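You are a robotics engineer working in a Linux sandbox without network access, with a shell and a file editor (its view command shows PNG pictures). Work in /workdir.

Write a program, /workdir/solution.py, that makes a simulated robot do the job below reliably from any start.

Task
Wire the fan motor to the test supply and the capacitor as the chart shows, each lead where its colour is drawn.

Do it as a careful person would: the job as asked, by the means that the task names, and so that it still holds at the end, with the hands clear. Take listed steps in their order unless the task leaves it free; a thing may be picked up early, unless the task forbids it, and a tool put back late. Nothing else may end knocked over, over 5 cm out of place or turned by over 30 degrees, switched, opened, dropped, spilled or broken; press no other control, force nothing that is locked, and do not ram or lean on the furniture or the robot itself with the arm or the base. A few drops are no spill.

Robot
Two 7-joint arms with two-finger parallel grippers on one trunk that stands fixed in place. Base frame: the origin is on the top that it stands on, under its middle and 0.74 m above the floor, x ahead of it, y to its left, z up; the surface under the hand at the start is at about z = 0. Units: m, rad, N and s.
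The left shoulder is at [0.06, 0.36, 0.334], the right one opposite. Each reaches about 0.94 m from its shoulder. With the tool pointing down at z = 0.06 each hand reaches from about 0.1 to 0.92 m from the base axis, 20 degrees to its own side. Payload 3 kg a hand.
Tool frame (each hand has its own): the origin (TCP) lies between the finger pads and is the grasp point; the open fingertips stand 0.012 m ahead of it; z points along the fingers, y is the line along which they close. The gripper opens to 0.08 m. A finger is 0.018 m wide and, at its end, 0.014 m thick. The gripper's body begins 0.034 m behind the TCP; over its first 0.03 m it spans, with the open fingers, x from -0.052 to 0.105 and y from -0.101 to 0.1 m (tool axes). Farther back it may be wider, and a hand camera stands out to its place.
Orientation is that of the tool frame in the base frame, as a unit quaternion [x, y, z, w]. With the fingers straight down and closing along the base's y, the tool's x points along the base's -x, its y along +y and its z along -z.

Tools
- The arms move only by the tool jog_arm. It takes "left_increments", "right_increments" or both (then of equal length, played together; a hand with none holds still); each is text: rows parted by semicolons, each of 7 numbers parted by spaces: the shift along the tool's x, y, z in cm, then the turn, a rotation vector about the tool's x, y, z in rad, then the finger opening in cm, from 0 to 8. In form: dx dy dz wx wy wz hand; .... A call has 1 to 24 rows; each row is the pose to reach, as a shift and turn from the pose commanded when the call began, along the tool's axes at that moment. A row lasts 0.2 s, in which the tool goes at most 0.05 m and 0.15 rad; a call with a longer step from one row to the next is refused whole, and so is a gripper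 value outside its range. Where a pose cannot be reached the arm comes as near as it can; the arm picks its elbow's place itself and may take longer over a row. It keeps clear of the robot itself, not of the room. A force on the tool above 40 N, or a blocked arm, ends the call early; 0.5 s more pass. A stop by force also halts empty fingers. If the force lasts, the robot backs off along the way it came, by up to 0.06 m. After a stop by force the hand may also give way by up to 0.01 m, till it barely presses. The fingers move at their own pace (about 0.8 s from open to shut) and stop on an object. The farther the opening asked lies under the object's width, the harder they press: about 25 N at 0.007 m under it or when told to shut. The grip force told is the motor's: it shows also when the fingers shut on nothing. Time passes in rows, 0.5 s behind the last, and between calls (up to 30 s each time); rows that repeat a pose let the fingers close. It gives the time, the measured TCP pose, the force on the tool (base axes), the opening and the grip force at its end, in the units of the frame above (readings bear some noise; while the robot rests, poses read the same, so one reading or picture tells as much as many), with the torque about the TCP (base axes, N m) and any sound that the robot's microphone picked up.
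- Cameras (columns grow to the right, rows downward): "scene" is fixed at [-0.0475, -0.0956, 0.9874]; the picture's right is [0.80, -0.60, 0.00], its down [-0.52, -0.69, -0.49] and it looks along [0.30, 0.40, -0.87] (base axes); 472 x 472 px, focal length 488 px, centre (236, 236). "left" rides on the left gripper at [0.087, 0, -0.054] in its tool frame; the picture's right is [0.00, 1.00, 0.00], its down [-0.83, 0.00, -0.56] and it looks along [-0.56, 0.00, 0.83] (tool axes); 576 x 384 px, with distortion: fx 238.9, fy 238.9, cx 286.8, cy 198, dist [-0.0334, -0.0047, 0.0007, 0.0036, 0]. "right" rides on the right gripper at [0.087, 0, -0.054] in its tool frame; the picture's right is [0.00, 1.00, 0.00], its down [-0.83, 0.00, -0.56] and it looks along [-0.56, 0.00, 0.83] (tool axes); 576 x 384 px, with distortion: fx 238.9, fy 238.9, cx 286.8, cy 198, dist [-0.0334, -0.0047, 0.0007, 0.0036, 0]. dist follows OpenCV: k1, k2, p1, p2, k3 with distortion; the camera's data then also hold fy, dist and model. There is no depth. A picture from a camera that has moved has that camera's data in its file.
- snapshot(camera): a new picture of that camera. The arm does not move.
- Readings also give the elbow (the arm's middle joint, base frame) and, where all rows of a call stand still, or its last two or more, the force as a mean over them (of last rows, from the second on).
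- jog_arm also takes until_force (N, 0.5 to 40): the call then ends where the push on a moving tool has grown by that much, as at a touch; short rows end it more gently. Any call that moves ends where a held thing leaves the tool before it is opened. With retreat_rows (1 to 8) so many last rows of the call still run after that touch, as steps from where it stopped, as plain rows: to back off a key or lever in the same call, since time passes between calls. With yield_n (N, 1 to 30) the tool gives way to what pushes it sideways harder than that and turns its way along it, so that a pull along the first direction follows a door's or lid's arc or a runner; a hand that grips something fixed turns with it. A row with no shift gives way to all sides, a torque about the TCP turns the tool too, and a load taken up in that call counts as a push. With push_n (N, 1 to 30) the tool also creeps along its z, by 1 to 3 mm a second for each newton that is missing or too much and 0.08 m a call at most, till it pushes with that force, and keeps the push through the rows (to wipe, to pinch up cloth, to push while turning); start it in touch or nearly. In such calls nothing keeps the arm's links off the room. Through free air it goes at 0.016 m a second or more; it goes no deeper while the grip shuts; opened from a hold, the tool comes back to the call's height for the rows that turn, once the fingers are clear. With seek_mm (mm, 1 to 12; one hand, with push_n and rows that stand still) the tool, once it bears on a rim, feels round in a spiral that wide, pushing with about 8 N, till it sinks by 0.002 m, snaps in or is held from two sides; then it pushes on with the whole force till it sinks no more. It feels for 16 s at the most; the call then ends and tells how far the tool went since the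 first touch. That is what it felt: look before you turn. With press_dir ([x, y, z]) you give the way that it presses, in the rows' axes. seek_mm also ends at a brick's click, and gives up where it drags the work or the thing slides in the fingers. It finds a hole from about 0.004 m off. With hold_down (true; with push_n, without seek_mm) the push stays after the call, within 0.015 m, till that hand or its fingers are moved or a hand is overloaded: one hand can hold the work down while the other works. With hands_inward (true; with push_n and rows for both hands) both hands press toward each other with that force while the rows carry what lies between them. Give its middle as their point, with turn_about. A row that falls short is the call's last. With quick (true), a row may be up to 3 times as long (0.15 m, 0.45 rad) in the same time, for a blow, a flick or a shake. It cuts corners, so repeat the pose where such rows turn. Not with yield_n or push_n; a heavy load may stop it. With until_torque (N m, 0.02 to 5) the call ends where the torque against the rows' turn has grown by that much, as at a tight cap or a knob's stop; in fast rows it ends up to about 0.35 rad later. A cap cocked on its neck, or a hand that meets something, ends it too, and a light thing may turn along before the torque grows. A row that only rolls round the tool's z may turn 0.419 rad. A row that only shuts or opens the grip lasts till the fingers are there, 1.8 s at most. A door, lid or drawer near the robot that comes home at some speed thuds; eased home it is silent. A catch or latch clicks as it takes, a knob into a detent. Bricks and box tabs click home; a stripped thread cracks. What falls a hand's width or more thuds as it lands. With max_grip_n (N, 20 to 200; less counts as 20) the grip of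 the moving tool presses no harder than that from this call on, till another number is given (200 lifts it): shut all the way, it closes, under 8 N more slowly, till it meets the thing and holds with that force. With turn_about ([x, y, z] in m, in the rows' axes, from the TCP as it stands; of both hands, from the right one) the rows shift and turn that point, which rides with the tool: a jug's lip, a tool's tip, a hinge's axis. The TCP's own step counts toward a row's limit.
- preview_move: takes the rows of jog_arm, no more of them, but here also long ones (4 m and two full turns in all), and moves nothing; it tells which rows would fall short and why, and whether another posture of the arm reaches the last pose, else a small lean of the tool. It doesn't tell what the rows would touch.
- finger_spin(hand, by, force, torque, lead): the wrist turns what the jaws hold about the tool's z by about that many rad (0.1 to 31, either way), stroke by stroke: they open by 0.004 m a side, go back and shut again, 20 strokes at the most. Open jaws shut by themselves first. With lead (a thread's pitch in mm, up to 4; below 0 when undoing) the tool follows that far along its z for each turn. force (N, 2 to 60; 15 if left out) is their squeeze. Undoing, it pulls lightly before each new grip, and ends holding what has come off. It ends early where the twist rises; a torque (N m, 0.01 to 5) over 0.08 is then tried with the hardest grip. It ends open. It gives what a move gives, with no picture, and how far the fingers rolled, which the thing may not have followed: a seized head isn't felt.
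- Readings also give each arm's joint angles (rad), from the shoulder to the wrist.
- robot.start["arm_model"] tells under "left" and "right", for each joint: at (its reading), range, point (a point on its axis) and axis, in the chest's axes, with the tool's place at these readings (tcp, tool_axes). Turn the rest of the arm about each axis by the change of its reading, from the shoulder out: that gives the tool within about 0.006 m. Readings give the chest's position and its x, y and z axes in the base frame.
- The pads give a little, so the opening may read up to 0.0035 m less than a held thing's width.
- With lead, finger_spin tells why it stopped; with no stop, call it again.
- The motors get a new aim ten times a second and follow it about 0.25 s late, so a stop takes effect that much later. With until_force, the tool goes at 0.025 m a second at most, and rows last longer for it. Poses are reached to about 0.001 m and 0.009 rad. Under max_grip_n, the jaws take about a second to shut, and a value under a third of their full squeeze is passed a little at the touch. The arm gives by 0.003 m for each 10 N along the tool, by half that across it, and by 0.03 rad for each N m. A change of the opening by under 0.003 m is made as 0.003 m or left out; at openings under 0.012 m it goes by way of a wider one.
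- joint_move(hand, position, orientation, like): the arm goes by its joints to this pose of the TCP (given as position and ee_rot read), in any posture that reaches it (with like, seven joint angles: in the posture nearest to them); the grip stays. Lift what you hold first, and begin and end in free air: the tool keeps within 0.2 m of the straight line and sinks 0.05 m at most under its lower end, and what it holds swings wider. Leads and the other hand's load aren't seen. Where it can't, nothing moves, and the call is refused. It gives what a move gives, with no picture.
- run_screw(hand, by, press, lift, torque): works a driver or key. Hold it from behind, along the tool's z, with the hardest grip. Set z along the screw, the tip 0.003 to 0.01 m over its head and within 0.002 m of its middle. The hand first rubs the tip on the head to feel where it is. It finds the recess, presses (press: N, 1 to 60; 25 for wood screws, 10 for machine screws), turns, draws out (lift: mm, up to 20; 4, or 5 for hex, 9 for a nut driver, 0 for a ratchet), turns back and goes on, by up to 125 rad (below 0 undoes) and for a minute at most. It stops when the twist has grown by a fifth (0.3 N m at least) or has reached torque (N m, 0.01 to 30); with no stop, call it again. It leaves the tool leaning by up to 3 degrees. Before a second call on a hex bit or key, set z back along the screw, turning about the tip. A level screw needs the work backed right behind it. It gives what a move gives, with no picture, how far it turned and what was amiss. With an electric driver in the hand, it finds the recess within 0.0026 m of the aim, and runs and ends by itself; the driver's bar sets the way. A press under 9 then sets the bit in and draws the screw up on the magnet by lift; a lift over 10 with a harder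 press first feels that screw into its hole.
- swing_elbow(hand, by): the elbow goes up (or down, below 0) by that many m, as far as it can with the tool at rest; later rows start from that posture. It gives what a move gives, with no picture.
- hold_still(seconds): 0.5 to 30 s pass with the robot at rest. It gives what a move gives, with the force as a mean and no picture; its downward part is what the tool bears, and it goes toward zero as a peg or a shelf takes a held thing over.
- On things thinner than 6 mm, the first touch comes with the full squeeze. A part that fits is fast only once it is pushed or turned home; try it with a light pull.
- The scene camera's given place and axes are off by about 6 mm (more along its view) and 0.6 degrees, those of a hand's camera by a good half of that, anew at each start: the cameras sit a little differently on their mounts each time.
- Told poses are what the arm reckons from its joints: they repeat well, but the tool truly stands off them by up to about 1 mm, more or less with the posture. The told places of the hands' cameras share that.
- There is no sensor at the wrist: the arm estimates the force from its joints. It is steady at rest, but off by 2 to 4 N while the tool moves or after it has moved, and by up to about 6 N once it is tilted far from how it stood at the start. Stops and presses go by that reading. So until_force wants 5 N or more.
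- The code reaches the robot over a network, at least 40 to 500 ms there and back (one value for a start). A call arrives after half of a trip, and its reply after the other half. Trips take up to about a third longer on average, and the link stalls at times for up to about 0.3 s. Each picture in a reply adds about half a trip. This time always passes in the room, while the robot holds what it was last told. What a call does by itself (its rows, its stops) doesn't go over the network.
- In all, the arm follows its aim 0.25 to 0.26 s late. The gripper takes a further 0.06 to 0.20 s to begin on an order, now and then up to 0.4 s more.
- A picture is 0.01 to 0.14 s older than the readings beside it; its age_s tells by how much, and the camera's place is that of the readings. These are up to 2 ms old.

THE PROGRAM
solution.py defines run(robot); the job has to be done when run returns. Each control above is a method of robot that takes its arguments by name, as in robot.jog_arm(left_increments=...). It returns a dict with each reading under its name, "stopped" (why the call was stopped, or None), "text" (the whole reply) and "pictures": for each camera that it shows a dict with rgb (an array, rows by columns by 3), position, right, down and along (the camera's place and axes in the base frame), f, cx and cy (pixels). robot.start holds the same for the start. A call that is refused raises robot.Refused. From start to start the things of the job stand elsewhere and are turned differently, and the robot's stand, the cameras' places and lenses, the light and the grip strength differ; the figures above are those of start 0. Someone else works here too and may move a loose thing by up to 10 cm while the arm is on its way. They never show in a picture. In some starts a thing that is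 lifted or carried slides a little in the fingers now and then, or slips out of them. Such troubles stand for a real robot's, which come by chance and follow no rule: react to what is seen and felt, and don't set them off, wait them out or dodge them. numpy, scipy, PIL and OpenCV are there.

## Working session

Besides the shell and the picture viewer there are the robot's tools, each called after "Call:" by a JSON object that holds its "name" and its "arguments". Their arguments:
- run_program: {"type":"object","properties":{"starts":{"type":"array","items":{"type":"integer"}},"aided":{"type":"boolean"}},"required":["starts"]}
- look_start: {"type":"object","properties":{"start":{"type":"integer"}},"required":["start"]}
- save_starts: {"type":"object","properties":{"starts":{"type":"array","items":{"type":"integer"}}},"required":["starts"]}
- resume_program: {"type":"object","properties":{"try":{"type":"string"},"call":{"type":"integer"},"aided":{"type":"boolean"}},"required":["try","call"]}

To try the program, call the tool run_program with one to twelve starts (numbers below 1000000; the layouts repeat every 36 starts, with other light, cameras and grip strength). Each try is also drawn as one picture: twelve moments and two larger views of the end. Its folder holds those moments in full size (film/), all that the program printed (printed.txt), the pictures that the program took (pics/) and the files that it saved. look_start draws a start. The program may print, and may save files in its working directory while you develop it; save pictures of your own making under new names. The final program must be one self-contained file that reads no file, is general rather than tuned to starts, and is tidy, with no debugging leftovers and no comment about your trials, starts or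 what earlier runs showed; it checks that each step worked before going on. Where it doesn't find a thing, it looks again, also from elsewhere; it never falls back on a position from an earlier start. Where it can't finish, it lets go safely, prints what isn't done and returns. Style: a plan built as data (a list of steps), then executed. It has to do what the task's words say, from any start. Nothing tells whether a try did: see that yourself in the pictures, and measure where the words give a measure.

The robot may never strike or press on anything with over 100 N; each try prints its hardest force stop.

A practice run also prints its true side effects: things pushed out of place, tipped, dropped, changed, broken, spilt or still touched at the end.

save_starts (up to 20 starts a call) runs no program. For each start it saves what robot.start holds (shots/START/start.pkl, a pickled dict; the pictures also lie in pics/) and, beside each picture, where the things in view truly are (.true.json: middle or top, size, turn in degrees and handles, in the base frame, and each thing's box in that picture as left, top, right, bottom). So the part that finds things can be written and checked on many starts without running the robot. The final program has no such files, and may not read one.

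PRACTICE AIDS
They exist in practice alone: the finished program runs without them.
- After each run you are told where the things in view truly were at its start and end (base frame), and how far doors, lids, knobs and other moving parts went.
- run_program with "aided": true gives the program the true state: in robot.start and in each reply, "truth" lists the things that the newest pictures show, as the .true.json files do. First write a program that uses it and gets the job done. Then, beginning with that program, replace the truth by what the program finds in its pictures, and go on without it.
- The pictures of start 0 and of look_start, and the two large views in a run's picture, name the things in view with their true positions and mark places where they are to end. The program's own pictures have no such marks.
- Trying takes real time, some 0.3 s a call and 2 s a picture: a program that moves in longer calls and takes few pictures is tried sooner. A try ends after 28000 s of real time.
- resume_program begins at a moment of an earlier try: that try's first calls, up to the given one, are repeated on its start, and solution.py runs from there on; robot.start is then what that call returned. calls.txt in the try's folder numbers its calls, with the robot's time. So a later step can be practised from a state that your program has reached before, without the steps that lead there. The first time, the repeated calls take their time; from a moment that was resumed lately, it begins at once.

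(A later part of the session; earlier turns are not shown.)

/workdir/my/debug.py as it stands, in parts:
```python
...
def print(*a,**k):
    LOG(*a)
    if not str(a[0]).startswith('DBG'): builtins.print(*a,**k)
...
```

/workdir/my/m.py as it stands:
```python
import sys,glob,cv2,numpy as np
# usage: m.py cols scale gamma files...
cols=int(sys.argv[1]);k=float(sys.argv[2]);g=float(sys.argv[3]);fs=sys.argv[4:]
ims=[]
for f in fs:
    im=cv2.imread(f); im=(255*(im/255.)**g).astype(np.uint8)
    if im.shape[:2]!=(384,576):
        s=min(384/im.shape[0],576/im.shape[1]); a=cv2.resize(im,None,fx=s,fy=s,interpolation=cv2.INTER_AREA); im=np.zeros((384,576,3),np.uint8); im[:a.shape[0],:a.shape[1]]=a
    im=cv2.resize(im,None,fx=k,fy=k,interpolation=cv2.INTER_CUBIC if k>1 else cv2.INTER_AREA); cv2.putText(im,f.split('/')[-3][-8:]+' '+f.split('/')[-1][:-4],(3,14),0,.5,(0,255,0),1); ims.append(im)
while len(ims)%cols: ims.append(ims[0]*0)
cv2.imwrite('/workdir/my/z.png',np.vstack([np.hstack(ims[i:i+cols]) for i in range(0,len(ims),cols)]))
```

```bash
cd /workdir; cut -c1-260 runs/020_start0/log.txt | head -60
```

```text
DBG refused left [2.39, -1.1, -1.1, 2.94, -1.0, 1.81, -3.6] [1.9, -0.84, -0.79, 2.83, 0.06, 1.11, -2.71] [0.008, 0.047] it found no way there; nothing moved
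DBG refused left [2.39, -1.1, -1.1, 2.94, -1.0, 1.81, -3.6] [2.24, -1.0, -1.0, 2.92, -0.71, 1.61, -3.41] [0.008, 0.047] it found no way there; nothing moved
DBG refused left [2.39, -1.1, -1.1, 2.94, -1.0, 1.81, -3.6] [2.24, -1.0, -1.0, 2.92, -0.71, 1.61, -3.41] [0.008, 0.047] it found no way there; nothing moved
DBG refused left [2.39, -1.1, -1.1, 2.94, -1.0, 1.81, -3.6] [2.24, -1.0, -1.0, 2.92, -0.71, 1.61, -3.41] [0.008, 0.047] it found no way there; nothing moved
the left arm found no way
panels [[0.2606, 0.645], [0.261, 0.49], [0.2604, 0.2259]] mounts {'left': [4.1, -0.2, 6.0, 7.0, 7.6, -3.6], 'right': [-1.9, 1.7, -4.1, -0.7, -1.5, -2.7]} t 53.1 rbbrybyb
DBG   route yellow [0.169 0.087 1.192] right 0 10 0.016 None cost 9.1 path 2
DBG direct FEED 58.9
DBG aim [ 2.1  1.5 -3.8]
   grip inhand [-1.3  0.2  0.6] tilt 90 w 0.0125 t 77.4
   before inhand [-1.8 -0.4  0.4] tilt 90 w 0.0125 t 85.0
DBG push FEED [ 1.6 -0.7  0.2] True ): it sank and bears again, or is held from two sides; the com
DBG   route yellow [0.07  0.16  2.618] left 0 10 0.016 None cost 7.1 path 5
DBG   route yellow [-0.044  0.218  2.559] left 1 15 0.0 [-0.1   0.01 -0.15] cost 10.2 path 4
DBG move LINK [0.07  0.16  2.618] 111.0
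DBG aim [-0.  0.  0.]
   grip inhand [-0.   0.9  0.1] tilt 90 w 0.0023 t 125.3
DBG   route yellow [0.201 0.194 0.886] left 0 10 0.016 None cost 12.2 path 3
DBG direct LINK 142.3
DBG aim [2.7 6.4 1.7]
DBG down [-1.  -0.5  8.4] e tool's z of: [2.094, -1.222]
chest position: [0.0, -0.0001, 0.334]
chest axes: [[1.0, 0.0, 0.0], [0.0, 1.0, 0.0001], [0.0, -0.0001, 1.0]]
stopped in row 5 (left hand): the force on the tool changed by as much as was asked; the commanded pose now lies on the row's line, as far along as the tool got
the fingers did not get down to the yellow lead
DBG   route yellow [0.189 0.192 0.77 ] left 0 10 0.016 None cost 8.6 path 5
DBG direct LINK 160.6
DBG aim [ 9.9  2.7 -1.9]
   grip inhand [-11.9   0.    4. ] tilt 98 w 0.0125 t 171.0
DBG refused left [-1.7, 0.03, 0.32, 2.88, -2.49, -0.44, 0.86] [-0.99, -0.3, 1.45, 2.79, -2.44, -0.51, -0.67] [0.008, 0.046] it found no way there; nothing moved
the left arm was stopped: stopped (left hand): the force on the tool passed its limit at 58 N (the readings are from after the stop); the commanded pose is now the measured one
no way LINK 12 0 [([0.309, 0.295, 2.843], 0)]
no plug is in LINK
DBG   route blue [0.145 0.16  2.094] left 0 10 0.016 None cost 4.1 path 1
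DBG   route blue [0.209 0.247 1.918] left 1 0 0.0 [-0.1   0.02 -0.38] cost 6.6 path 1
DBG move OUT [0.145 0.16  2.094] 203.7
the blue lead is not where it was
DBG   route blue [0.17  0.135 5.236] left 0 10 0.016 None cost 3.6 path 1
DBG   route blue [0.221 0.218 5.049] left 0 0 0.0 [ 0.07 -0.02 -3.51] cost 8.9 path 1
DBG move OUT [0.17  0.135 5.236] 218.2
DBG aim [-0.  0.  0.]
   grip inhand [-9.4  0.9 -0. ] tilt 90 w 0.0027 t 232.8
DBG   route blue [0.154 0.164 2.087] left 0 10 0.016 None cost 6.3 path 1
DBG direct OUT 245.1
DBG aim [-0.8  0.3  0. ]
DBG down [ 3.8 -5.3 32.2] ]
chest position: [0.0, -0.0001, 0.334]
chest axes: [[1.0, 0.0, 0.0], [0.0, 1.0, 0.0], [0.0, 0.0, 1.0]]
stops so far: 2, the hardest at 58 N
stopped in row 3 (left hand): the force on the tool passed its limit at 40 N (the readings are from after the stop); the commanded pose is now the measured one
the fingers did not get down to the blue lead
DBG   route blue [0.154 0.164 2.087] left 0 10 0.016 None cost 5.9 path 1
DBG direct OUT 256.9
DBG aim [-0.6  0.5 -0. ]
DBG down [ 2.4 -5.5 27.2] ]
chest position: [0.0, -0.0001, 0.334]
chest axes: [[1.0, 0.0, 0.0], [0.0, 1.0, 0.0], [0.0, 0.0, 1.0]]
stops so far: 3, the hardest at 58 N
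stopped in row 3 (left hand): the force on the tool passed its limit at 48 N (the readings are from after the stop); the commanded pose is now the measured one
the fingers did not get down to the blue lead
```

```bash
cd /workdir && cat > my/mm.py <<'E'
import sys,glob,subprocess
# usage: mm.py run from to [cols scale]  -> montage of pics whose number is in range
r=sys.argv[1]; a,b=int(sys.argv[2]),int(sys.argv[3])
F=[f for f in sorted(glob.glob(f'/workdir/runs/{r}/pics/*.png')) if a<=int(f.split('/')[-1].split('_')[0])<=b]
print(' '.join(f.split('/')[-1][:-4] for f in F))
subprocess.run(['python','/workdir/my/m.py',sys.argv[4] if len(sys.argv)>4 else '4',sys.argv[5] if len(sys.argv)>5 else '.62','.7']+F[:16])
E
python my/mm.py 020_start0 38 150; grep -n "" runs/020_start0/calls.txt | sed -n 1,3p | cut -c1-200
```

```text
040_left 044_left 053_right 058_right 064_right 077_left 082_left 087_left 099_left 104_left 110_left 114_left 118_left 132_left 136_left 139_left 146_left
1:1 1.4 s jog_arm
2:2 2.8 s jog_arm
3:3 4.7 s joint_move
```

View /workdir/my/z.png

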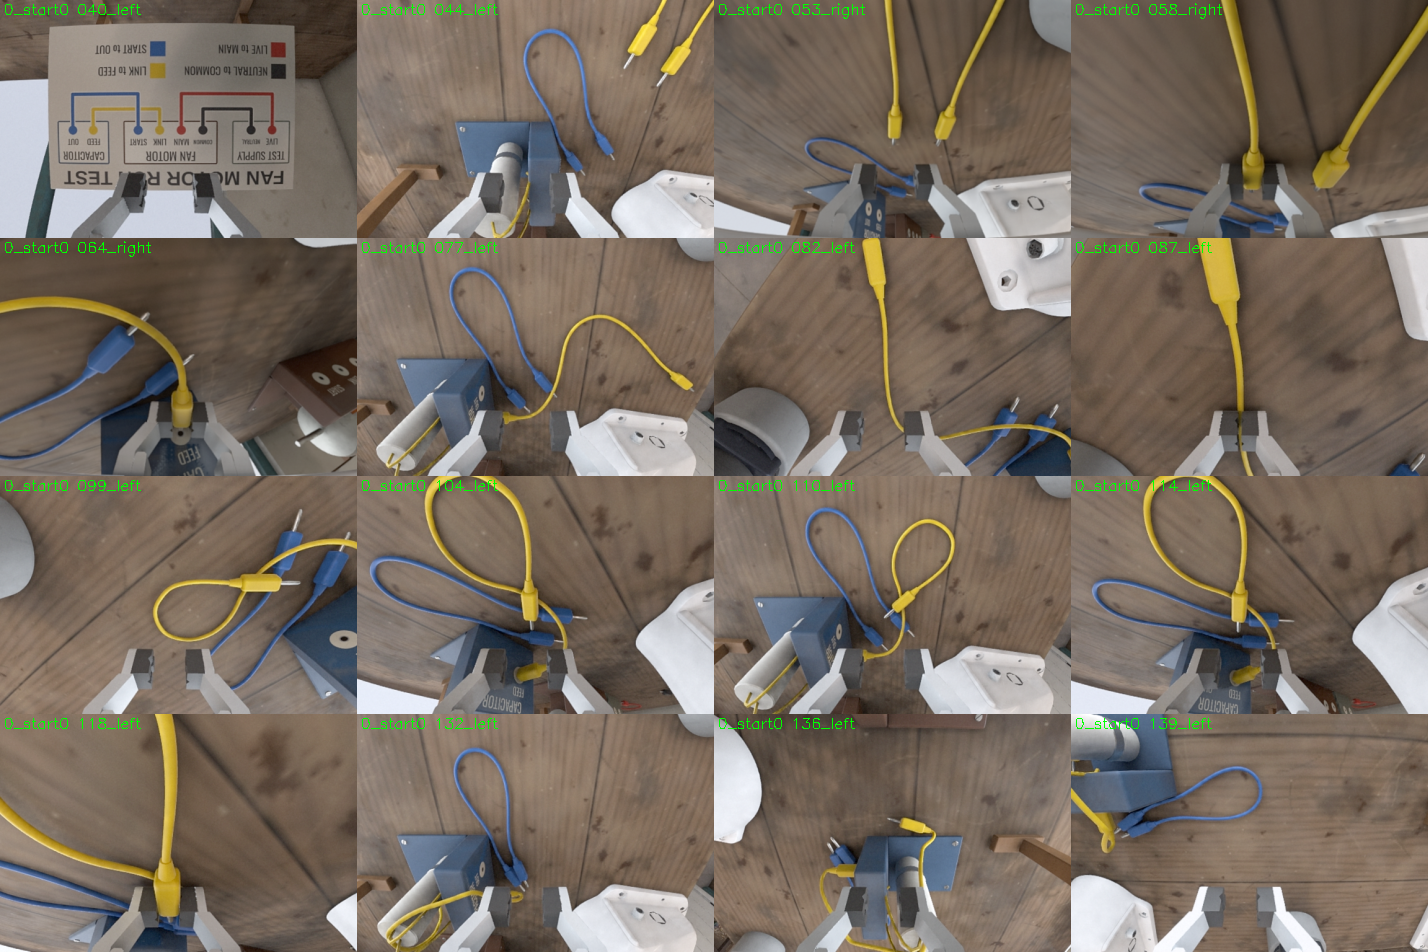

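```bash
cd /workdir && grep -v "^chest\|^stop\|^$" runs/020_start13/log.txt | cut -c1-170 | head -48; python my/mm.py 020_start13 44 175
```

```text
DBG refused left [2.39, -1.09, -1.1, 2.94, -1.0, 1.81, -3.6] [1.78, -0.86, -0.65, 2.84, 0.1, 1.07, -2.62] [0.008, 0.047] it found no way there; nothing moved
DBG refused left [2.39, -1.09, -1.1, 2.94, -1.0, 1.81, -3.6] [2.21, -1.0, -0.96, 2.92, -0.7, 1.6, -3.38] [0.008, 0.047] it found no way there; nothing moved
DBG refused left [2.39, -1.09, -1.1, 2.94, -1.0, 1.81, -3.6] [2.21, -1.0, -0.96, 2.92, -0.7, 1.6, -3.38] [0.008, 0.047] it found no way there; nothing moved
DBG refused left [2.39, -1.09, -1.1, 2.94, -1.0, 1.81, -3.6] [2.21, -1.0, -0.96, 2.92, -0.7, 1.6, -3.38] [0.008, 0.047] it found no way there; nothing moved
the left arm found no way
panels [[0.2607, 0.6464], [0.2607, 0.4909], [0.2606, 0.225]] mounts {'left': [1.5, 1.9, -0.3, 8.9, -1.4, -0.4], 'right': [1.4, -3.6, -7.3, 0.3, -0.0, -1.0]} t 48.5 rbbryb
DBG   route yellow [0.122 0.224 2.157] left 0 10 0.02 None cost 4.4 path 3
DBG direct FEED 54.2
DBG aim [-0.6  1.9  1.7]
   grip inhand [0.3 0.3 0.8] tilt 90 w 0.0119 t 72.6
DBG refused left [1.45, 0.11, -0.21, 2.83, 2.57, -0.33, -0.92] [0.94, 0.08, 0.38, 2.8, 2.55, -0.39, -0.26] [0.008, 0.042] it found no way there; nothing moved
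DBG refused left [1.35, 0.12, -0.11, 2.82, 2.57, -0.33, -0.86] [1.12, 0.1, 0.17, 2.81, 2.55, -0.37, -0.54] [0.006, 0.044] it found no way there; nothing moved
DBG refused left [1.28, 0.1, -0.02, 2.82, 2.56, -0.35, -0.77] [1.12, 0.1, 0.17, 2.81, 2.55, -0.37, -0.54] [0.006, 0.046] it found no way there; nothing moved
DBG refused left [1.44, 0.1, -0.21, 2.84, 2.57, -0.32, -1.0] [1.08, 0.1, 0.19, 2.84, 2.5, -0.35, -0.7] [0.01, 0.043] it found no way there; nothing moved
the left arm found no way
DBG   route yellow [0.195 0.16  0.524] left 0 10 0.016 None cost 9.5 path 1
DBG   route yellow [0.218 0.219 0.556] left 0 10 0.02 None cost 9.1 path 1
DBG   route yellow [0.158 0.217 1.346] left 0 10 0.016 None cost 3.8 path 2
DBG direct FEED 89.7
DBG aim [ 0.1 -0.2  0.4]
   grip inhand [0.  0.4 0.3] tilt 90 w 0.0122 t 99.2
   before inhand [-0.3  0.2  0.2] tilt 90 w 0.0122 t 107.2
DBG push FEED [-0.2 -0.5  0.5] True : it sank and bears again, or is held from two sides; the comm
no way LINK 12 0 [([0.217, 0.168, 5.476], 27)]
no plug is in LINK
DBG   route blue [0.298 0.089 1.649] left 0 10 0.016 None cost 3.0 path 2
DBG direct OUT 122.1
DBG aim [-1.7  0.   4.3]
   grip inhand [0.5 0.5 0.1] tilt 90 w 0.0119 t 138.3
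   before inhand [0.1 0.3 0.3] tilt 90 w 0.0122 t 147.8
DBG push OUT [-0.4 -0.8  0.8] True : it sank and bears again, or is held from two sides; the comm
DBG   route blue [0.317 0.05  5.958] left 1 6 0.02 None cost 4.8 path None
DBG   route blue [0.317 0.05  5.958] left 1 6 0.02 None cost 4.9 path 4
DBG direct START 163.4
DBG aim [-1.4  1.1 -1.3]
   grip inhand [ 0.7 -0.2  0. ] tilt 90 w 0.0119 t 175.0
the left arm was stopped: stopped (left hand): the force on the tool passed its limit at 51 N (the readings are from after the stop); the commanded pose is now the measur
DBG   route blue [0.22 0.11 0.  ] left 1 6 0.02 None cost 6.1 path 3
DBG   route blue [ 0.306  0.416 -0.157] left 1 6 0.02 None cost 2.8 path 2
DBG   route blue [0.194 0.124 1.63 ] left 1 20 0.02 None cost 6.0 path 6
DBG direct START 197.5
DBG aim [ 1.9 -2.2 -1.3]
   grip inhand [4.8 0.5 0.7] tilt 90 w 0.0119 t 209.8
DBG refused left [-1.08, 0.66, 1.19, 2.8, -1.68, -0.16, -0.62] [-0.79, 0.44, 1.26, 2.76, -1.19, 0.26, -0.32] [0.009, 0.035] it found no way there; nothing moved
   before inhand [ 3.7  0.2 -0.5] tilt 90 w 0.0119 t 229.4
DBG push START [-4.4 -0.8  0.5] True : it sank and bears again, or is held from two sides; the comm
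DBG   route black [0.116 0.67  5.158] left 1 35 0.016 None cost 2.2 path 1
DBG direct NEUTRAL 245.7
047_left 052_left 068_left 072_left 077_left 083_left 091_left 096_left 101_left 107_left 115_left 118_left 123_left 138_left 143_left 147_left 162_left 170_left 172_left
```

View /workdir/my/z.png

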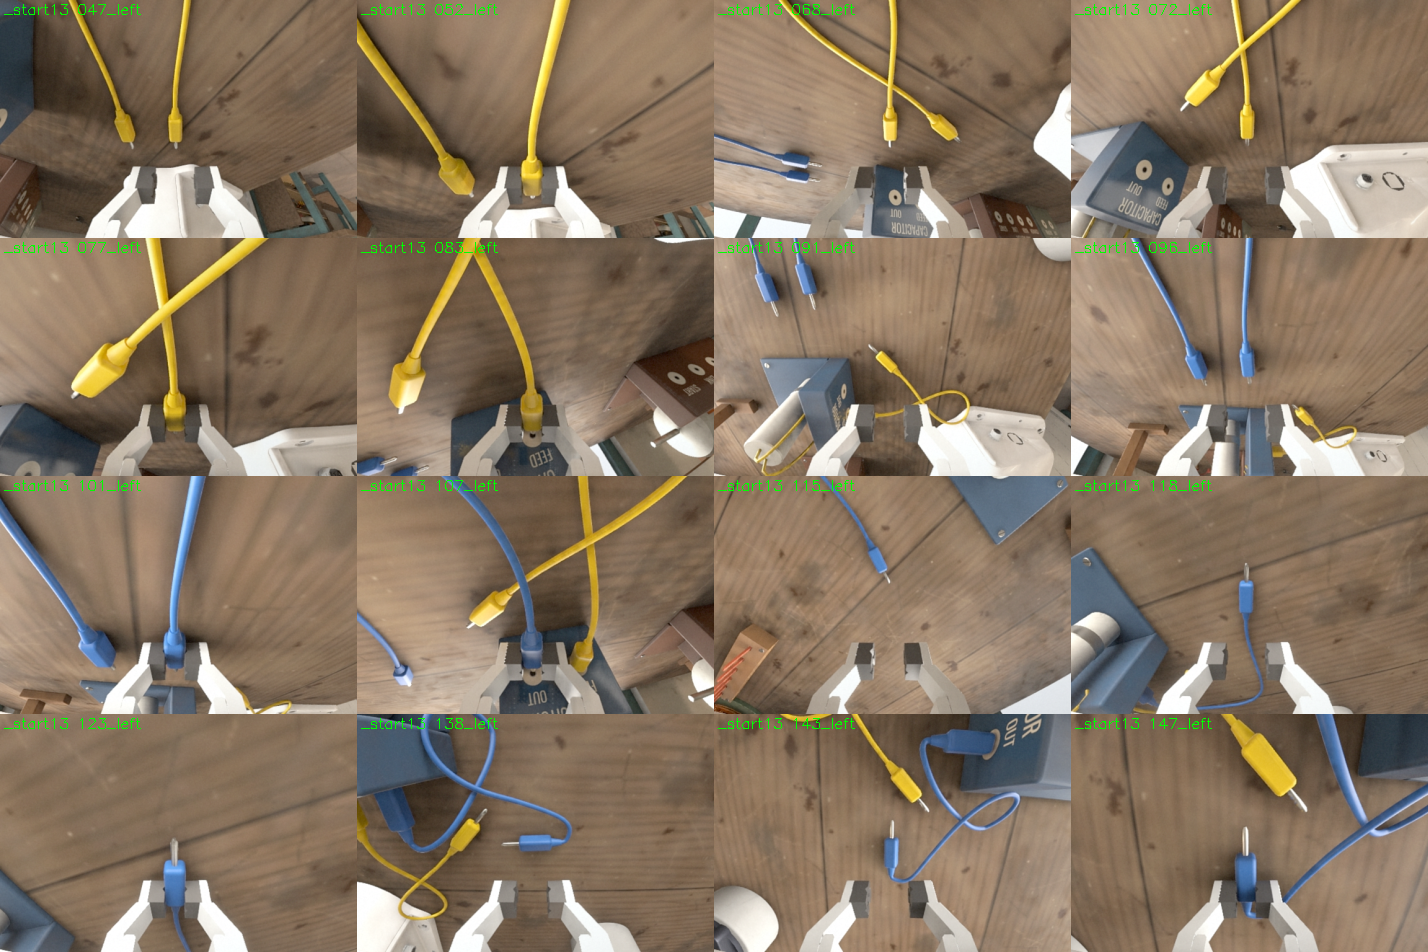

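```bash
cd /workdir
grep -v "^chest\|^$" runs/020_start13/log.txt | cut -c1-150 | sed -n '58,82p'; ls runs/020_start13/pics | grep png | tail -42 | tr '\n' ' '; python my/m.py 4 .62 .7 $(ls runs/020_start13/pics/*.png | tail -38 | head -4) $(ls runs/020_start0/pics/*.png | awk -F/ '$4+0>155 && $4+0<200' | head -8)
```

```text
DBG push COMMON [-2.2 -0.5  0.6] True : it sank and bears again, or is held from two sides; the comm
DBG   route red [0.404 0.664 4.436] left 0 31 0.02 None cost 4.4 path 3
DBG direct LIVE 305.7
the red lead is not where it was
DBG   route red [0.395 0.835 0.524] left 0 31 0.02 None cost 2.9 path 3
DBG   route red [0.413 0.69  1.178] left 1 -25 0.012 None cost 2.8 path 1
DBG move LIVE [0.395 0.835 0.524] 312.4
DBG aim [-0.1 -0.6  7. ]
DBG down [0.4 1.9 3.6] 47, -0.002, 1.899, -0.003, 1.499, 0.002]
right_elbow: [-0.0021, -0.3601, 0.6551]
left joints allow a turn about the tool's z of: [1.745, -4.712]
stops so far: 1, the hardest at 51 N
the fingers did not get down to the red lead
DBG   route red [0.403 0.663 4.383] left 1 35 0.016 None cost 5.1 path 2
DBG direct LIVE 323.8
DBG aim [ 0.4  0.2 -1.9]
DBG down [-0.1  0.5  3.6] est position: [0.0001, 0.0002, 0.3342]
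stops so far: 1, the hardest at 51 N
stopped in row 4 (left hand): the force on the tool changed by as much as was asked; the commanded pose now lies on the row's line, as far along as th
the fingers did not get down to the red lead
DBG   route red [0.403 0.663 4.391] left 1 35 0.016 None cost 5.2 path 4
DBG direct LIVE 347.1
DBG aim [ 1.4  1.  -0.4]
DBG down [ 0.  -0.6  3.5] est position: [0.0001, 0.0002, 0.3342]
stops so far: 1, the hardest at 51 N
123_left.png 138_left.png 143_left.png 147_left.png 162_left.png 170_left.png 172_left.png 177_left.png 181_left.png 185_left.png 191_left.png 195_left.png 200_left.png 205_left.png 212_left.png 214_left.png 218_left.png 221_left.png 228_left.png 233_left.png 240_left.png 245_left.png 251_left.png 256_left.png 262_left.png 266_left.png 269_left.png 275_left.png 280_left.png 286_left.png 291_left.png 297_left.png 300_left.png 303_left.png 310_left.png 314_left.png 317_left.png 322_left.png 326_left.png 329_left.png 335_left.png 339_left.png 
```

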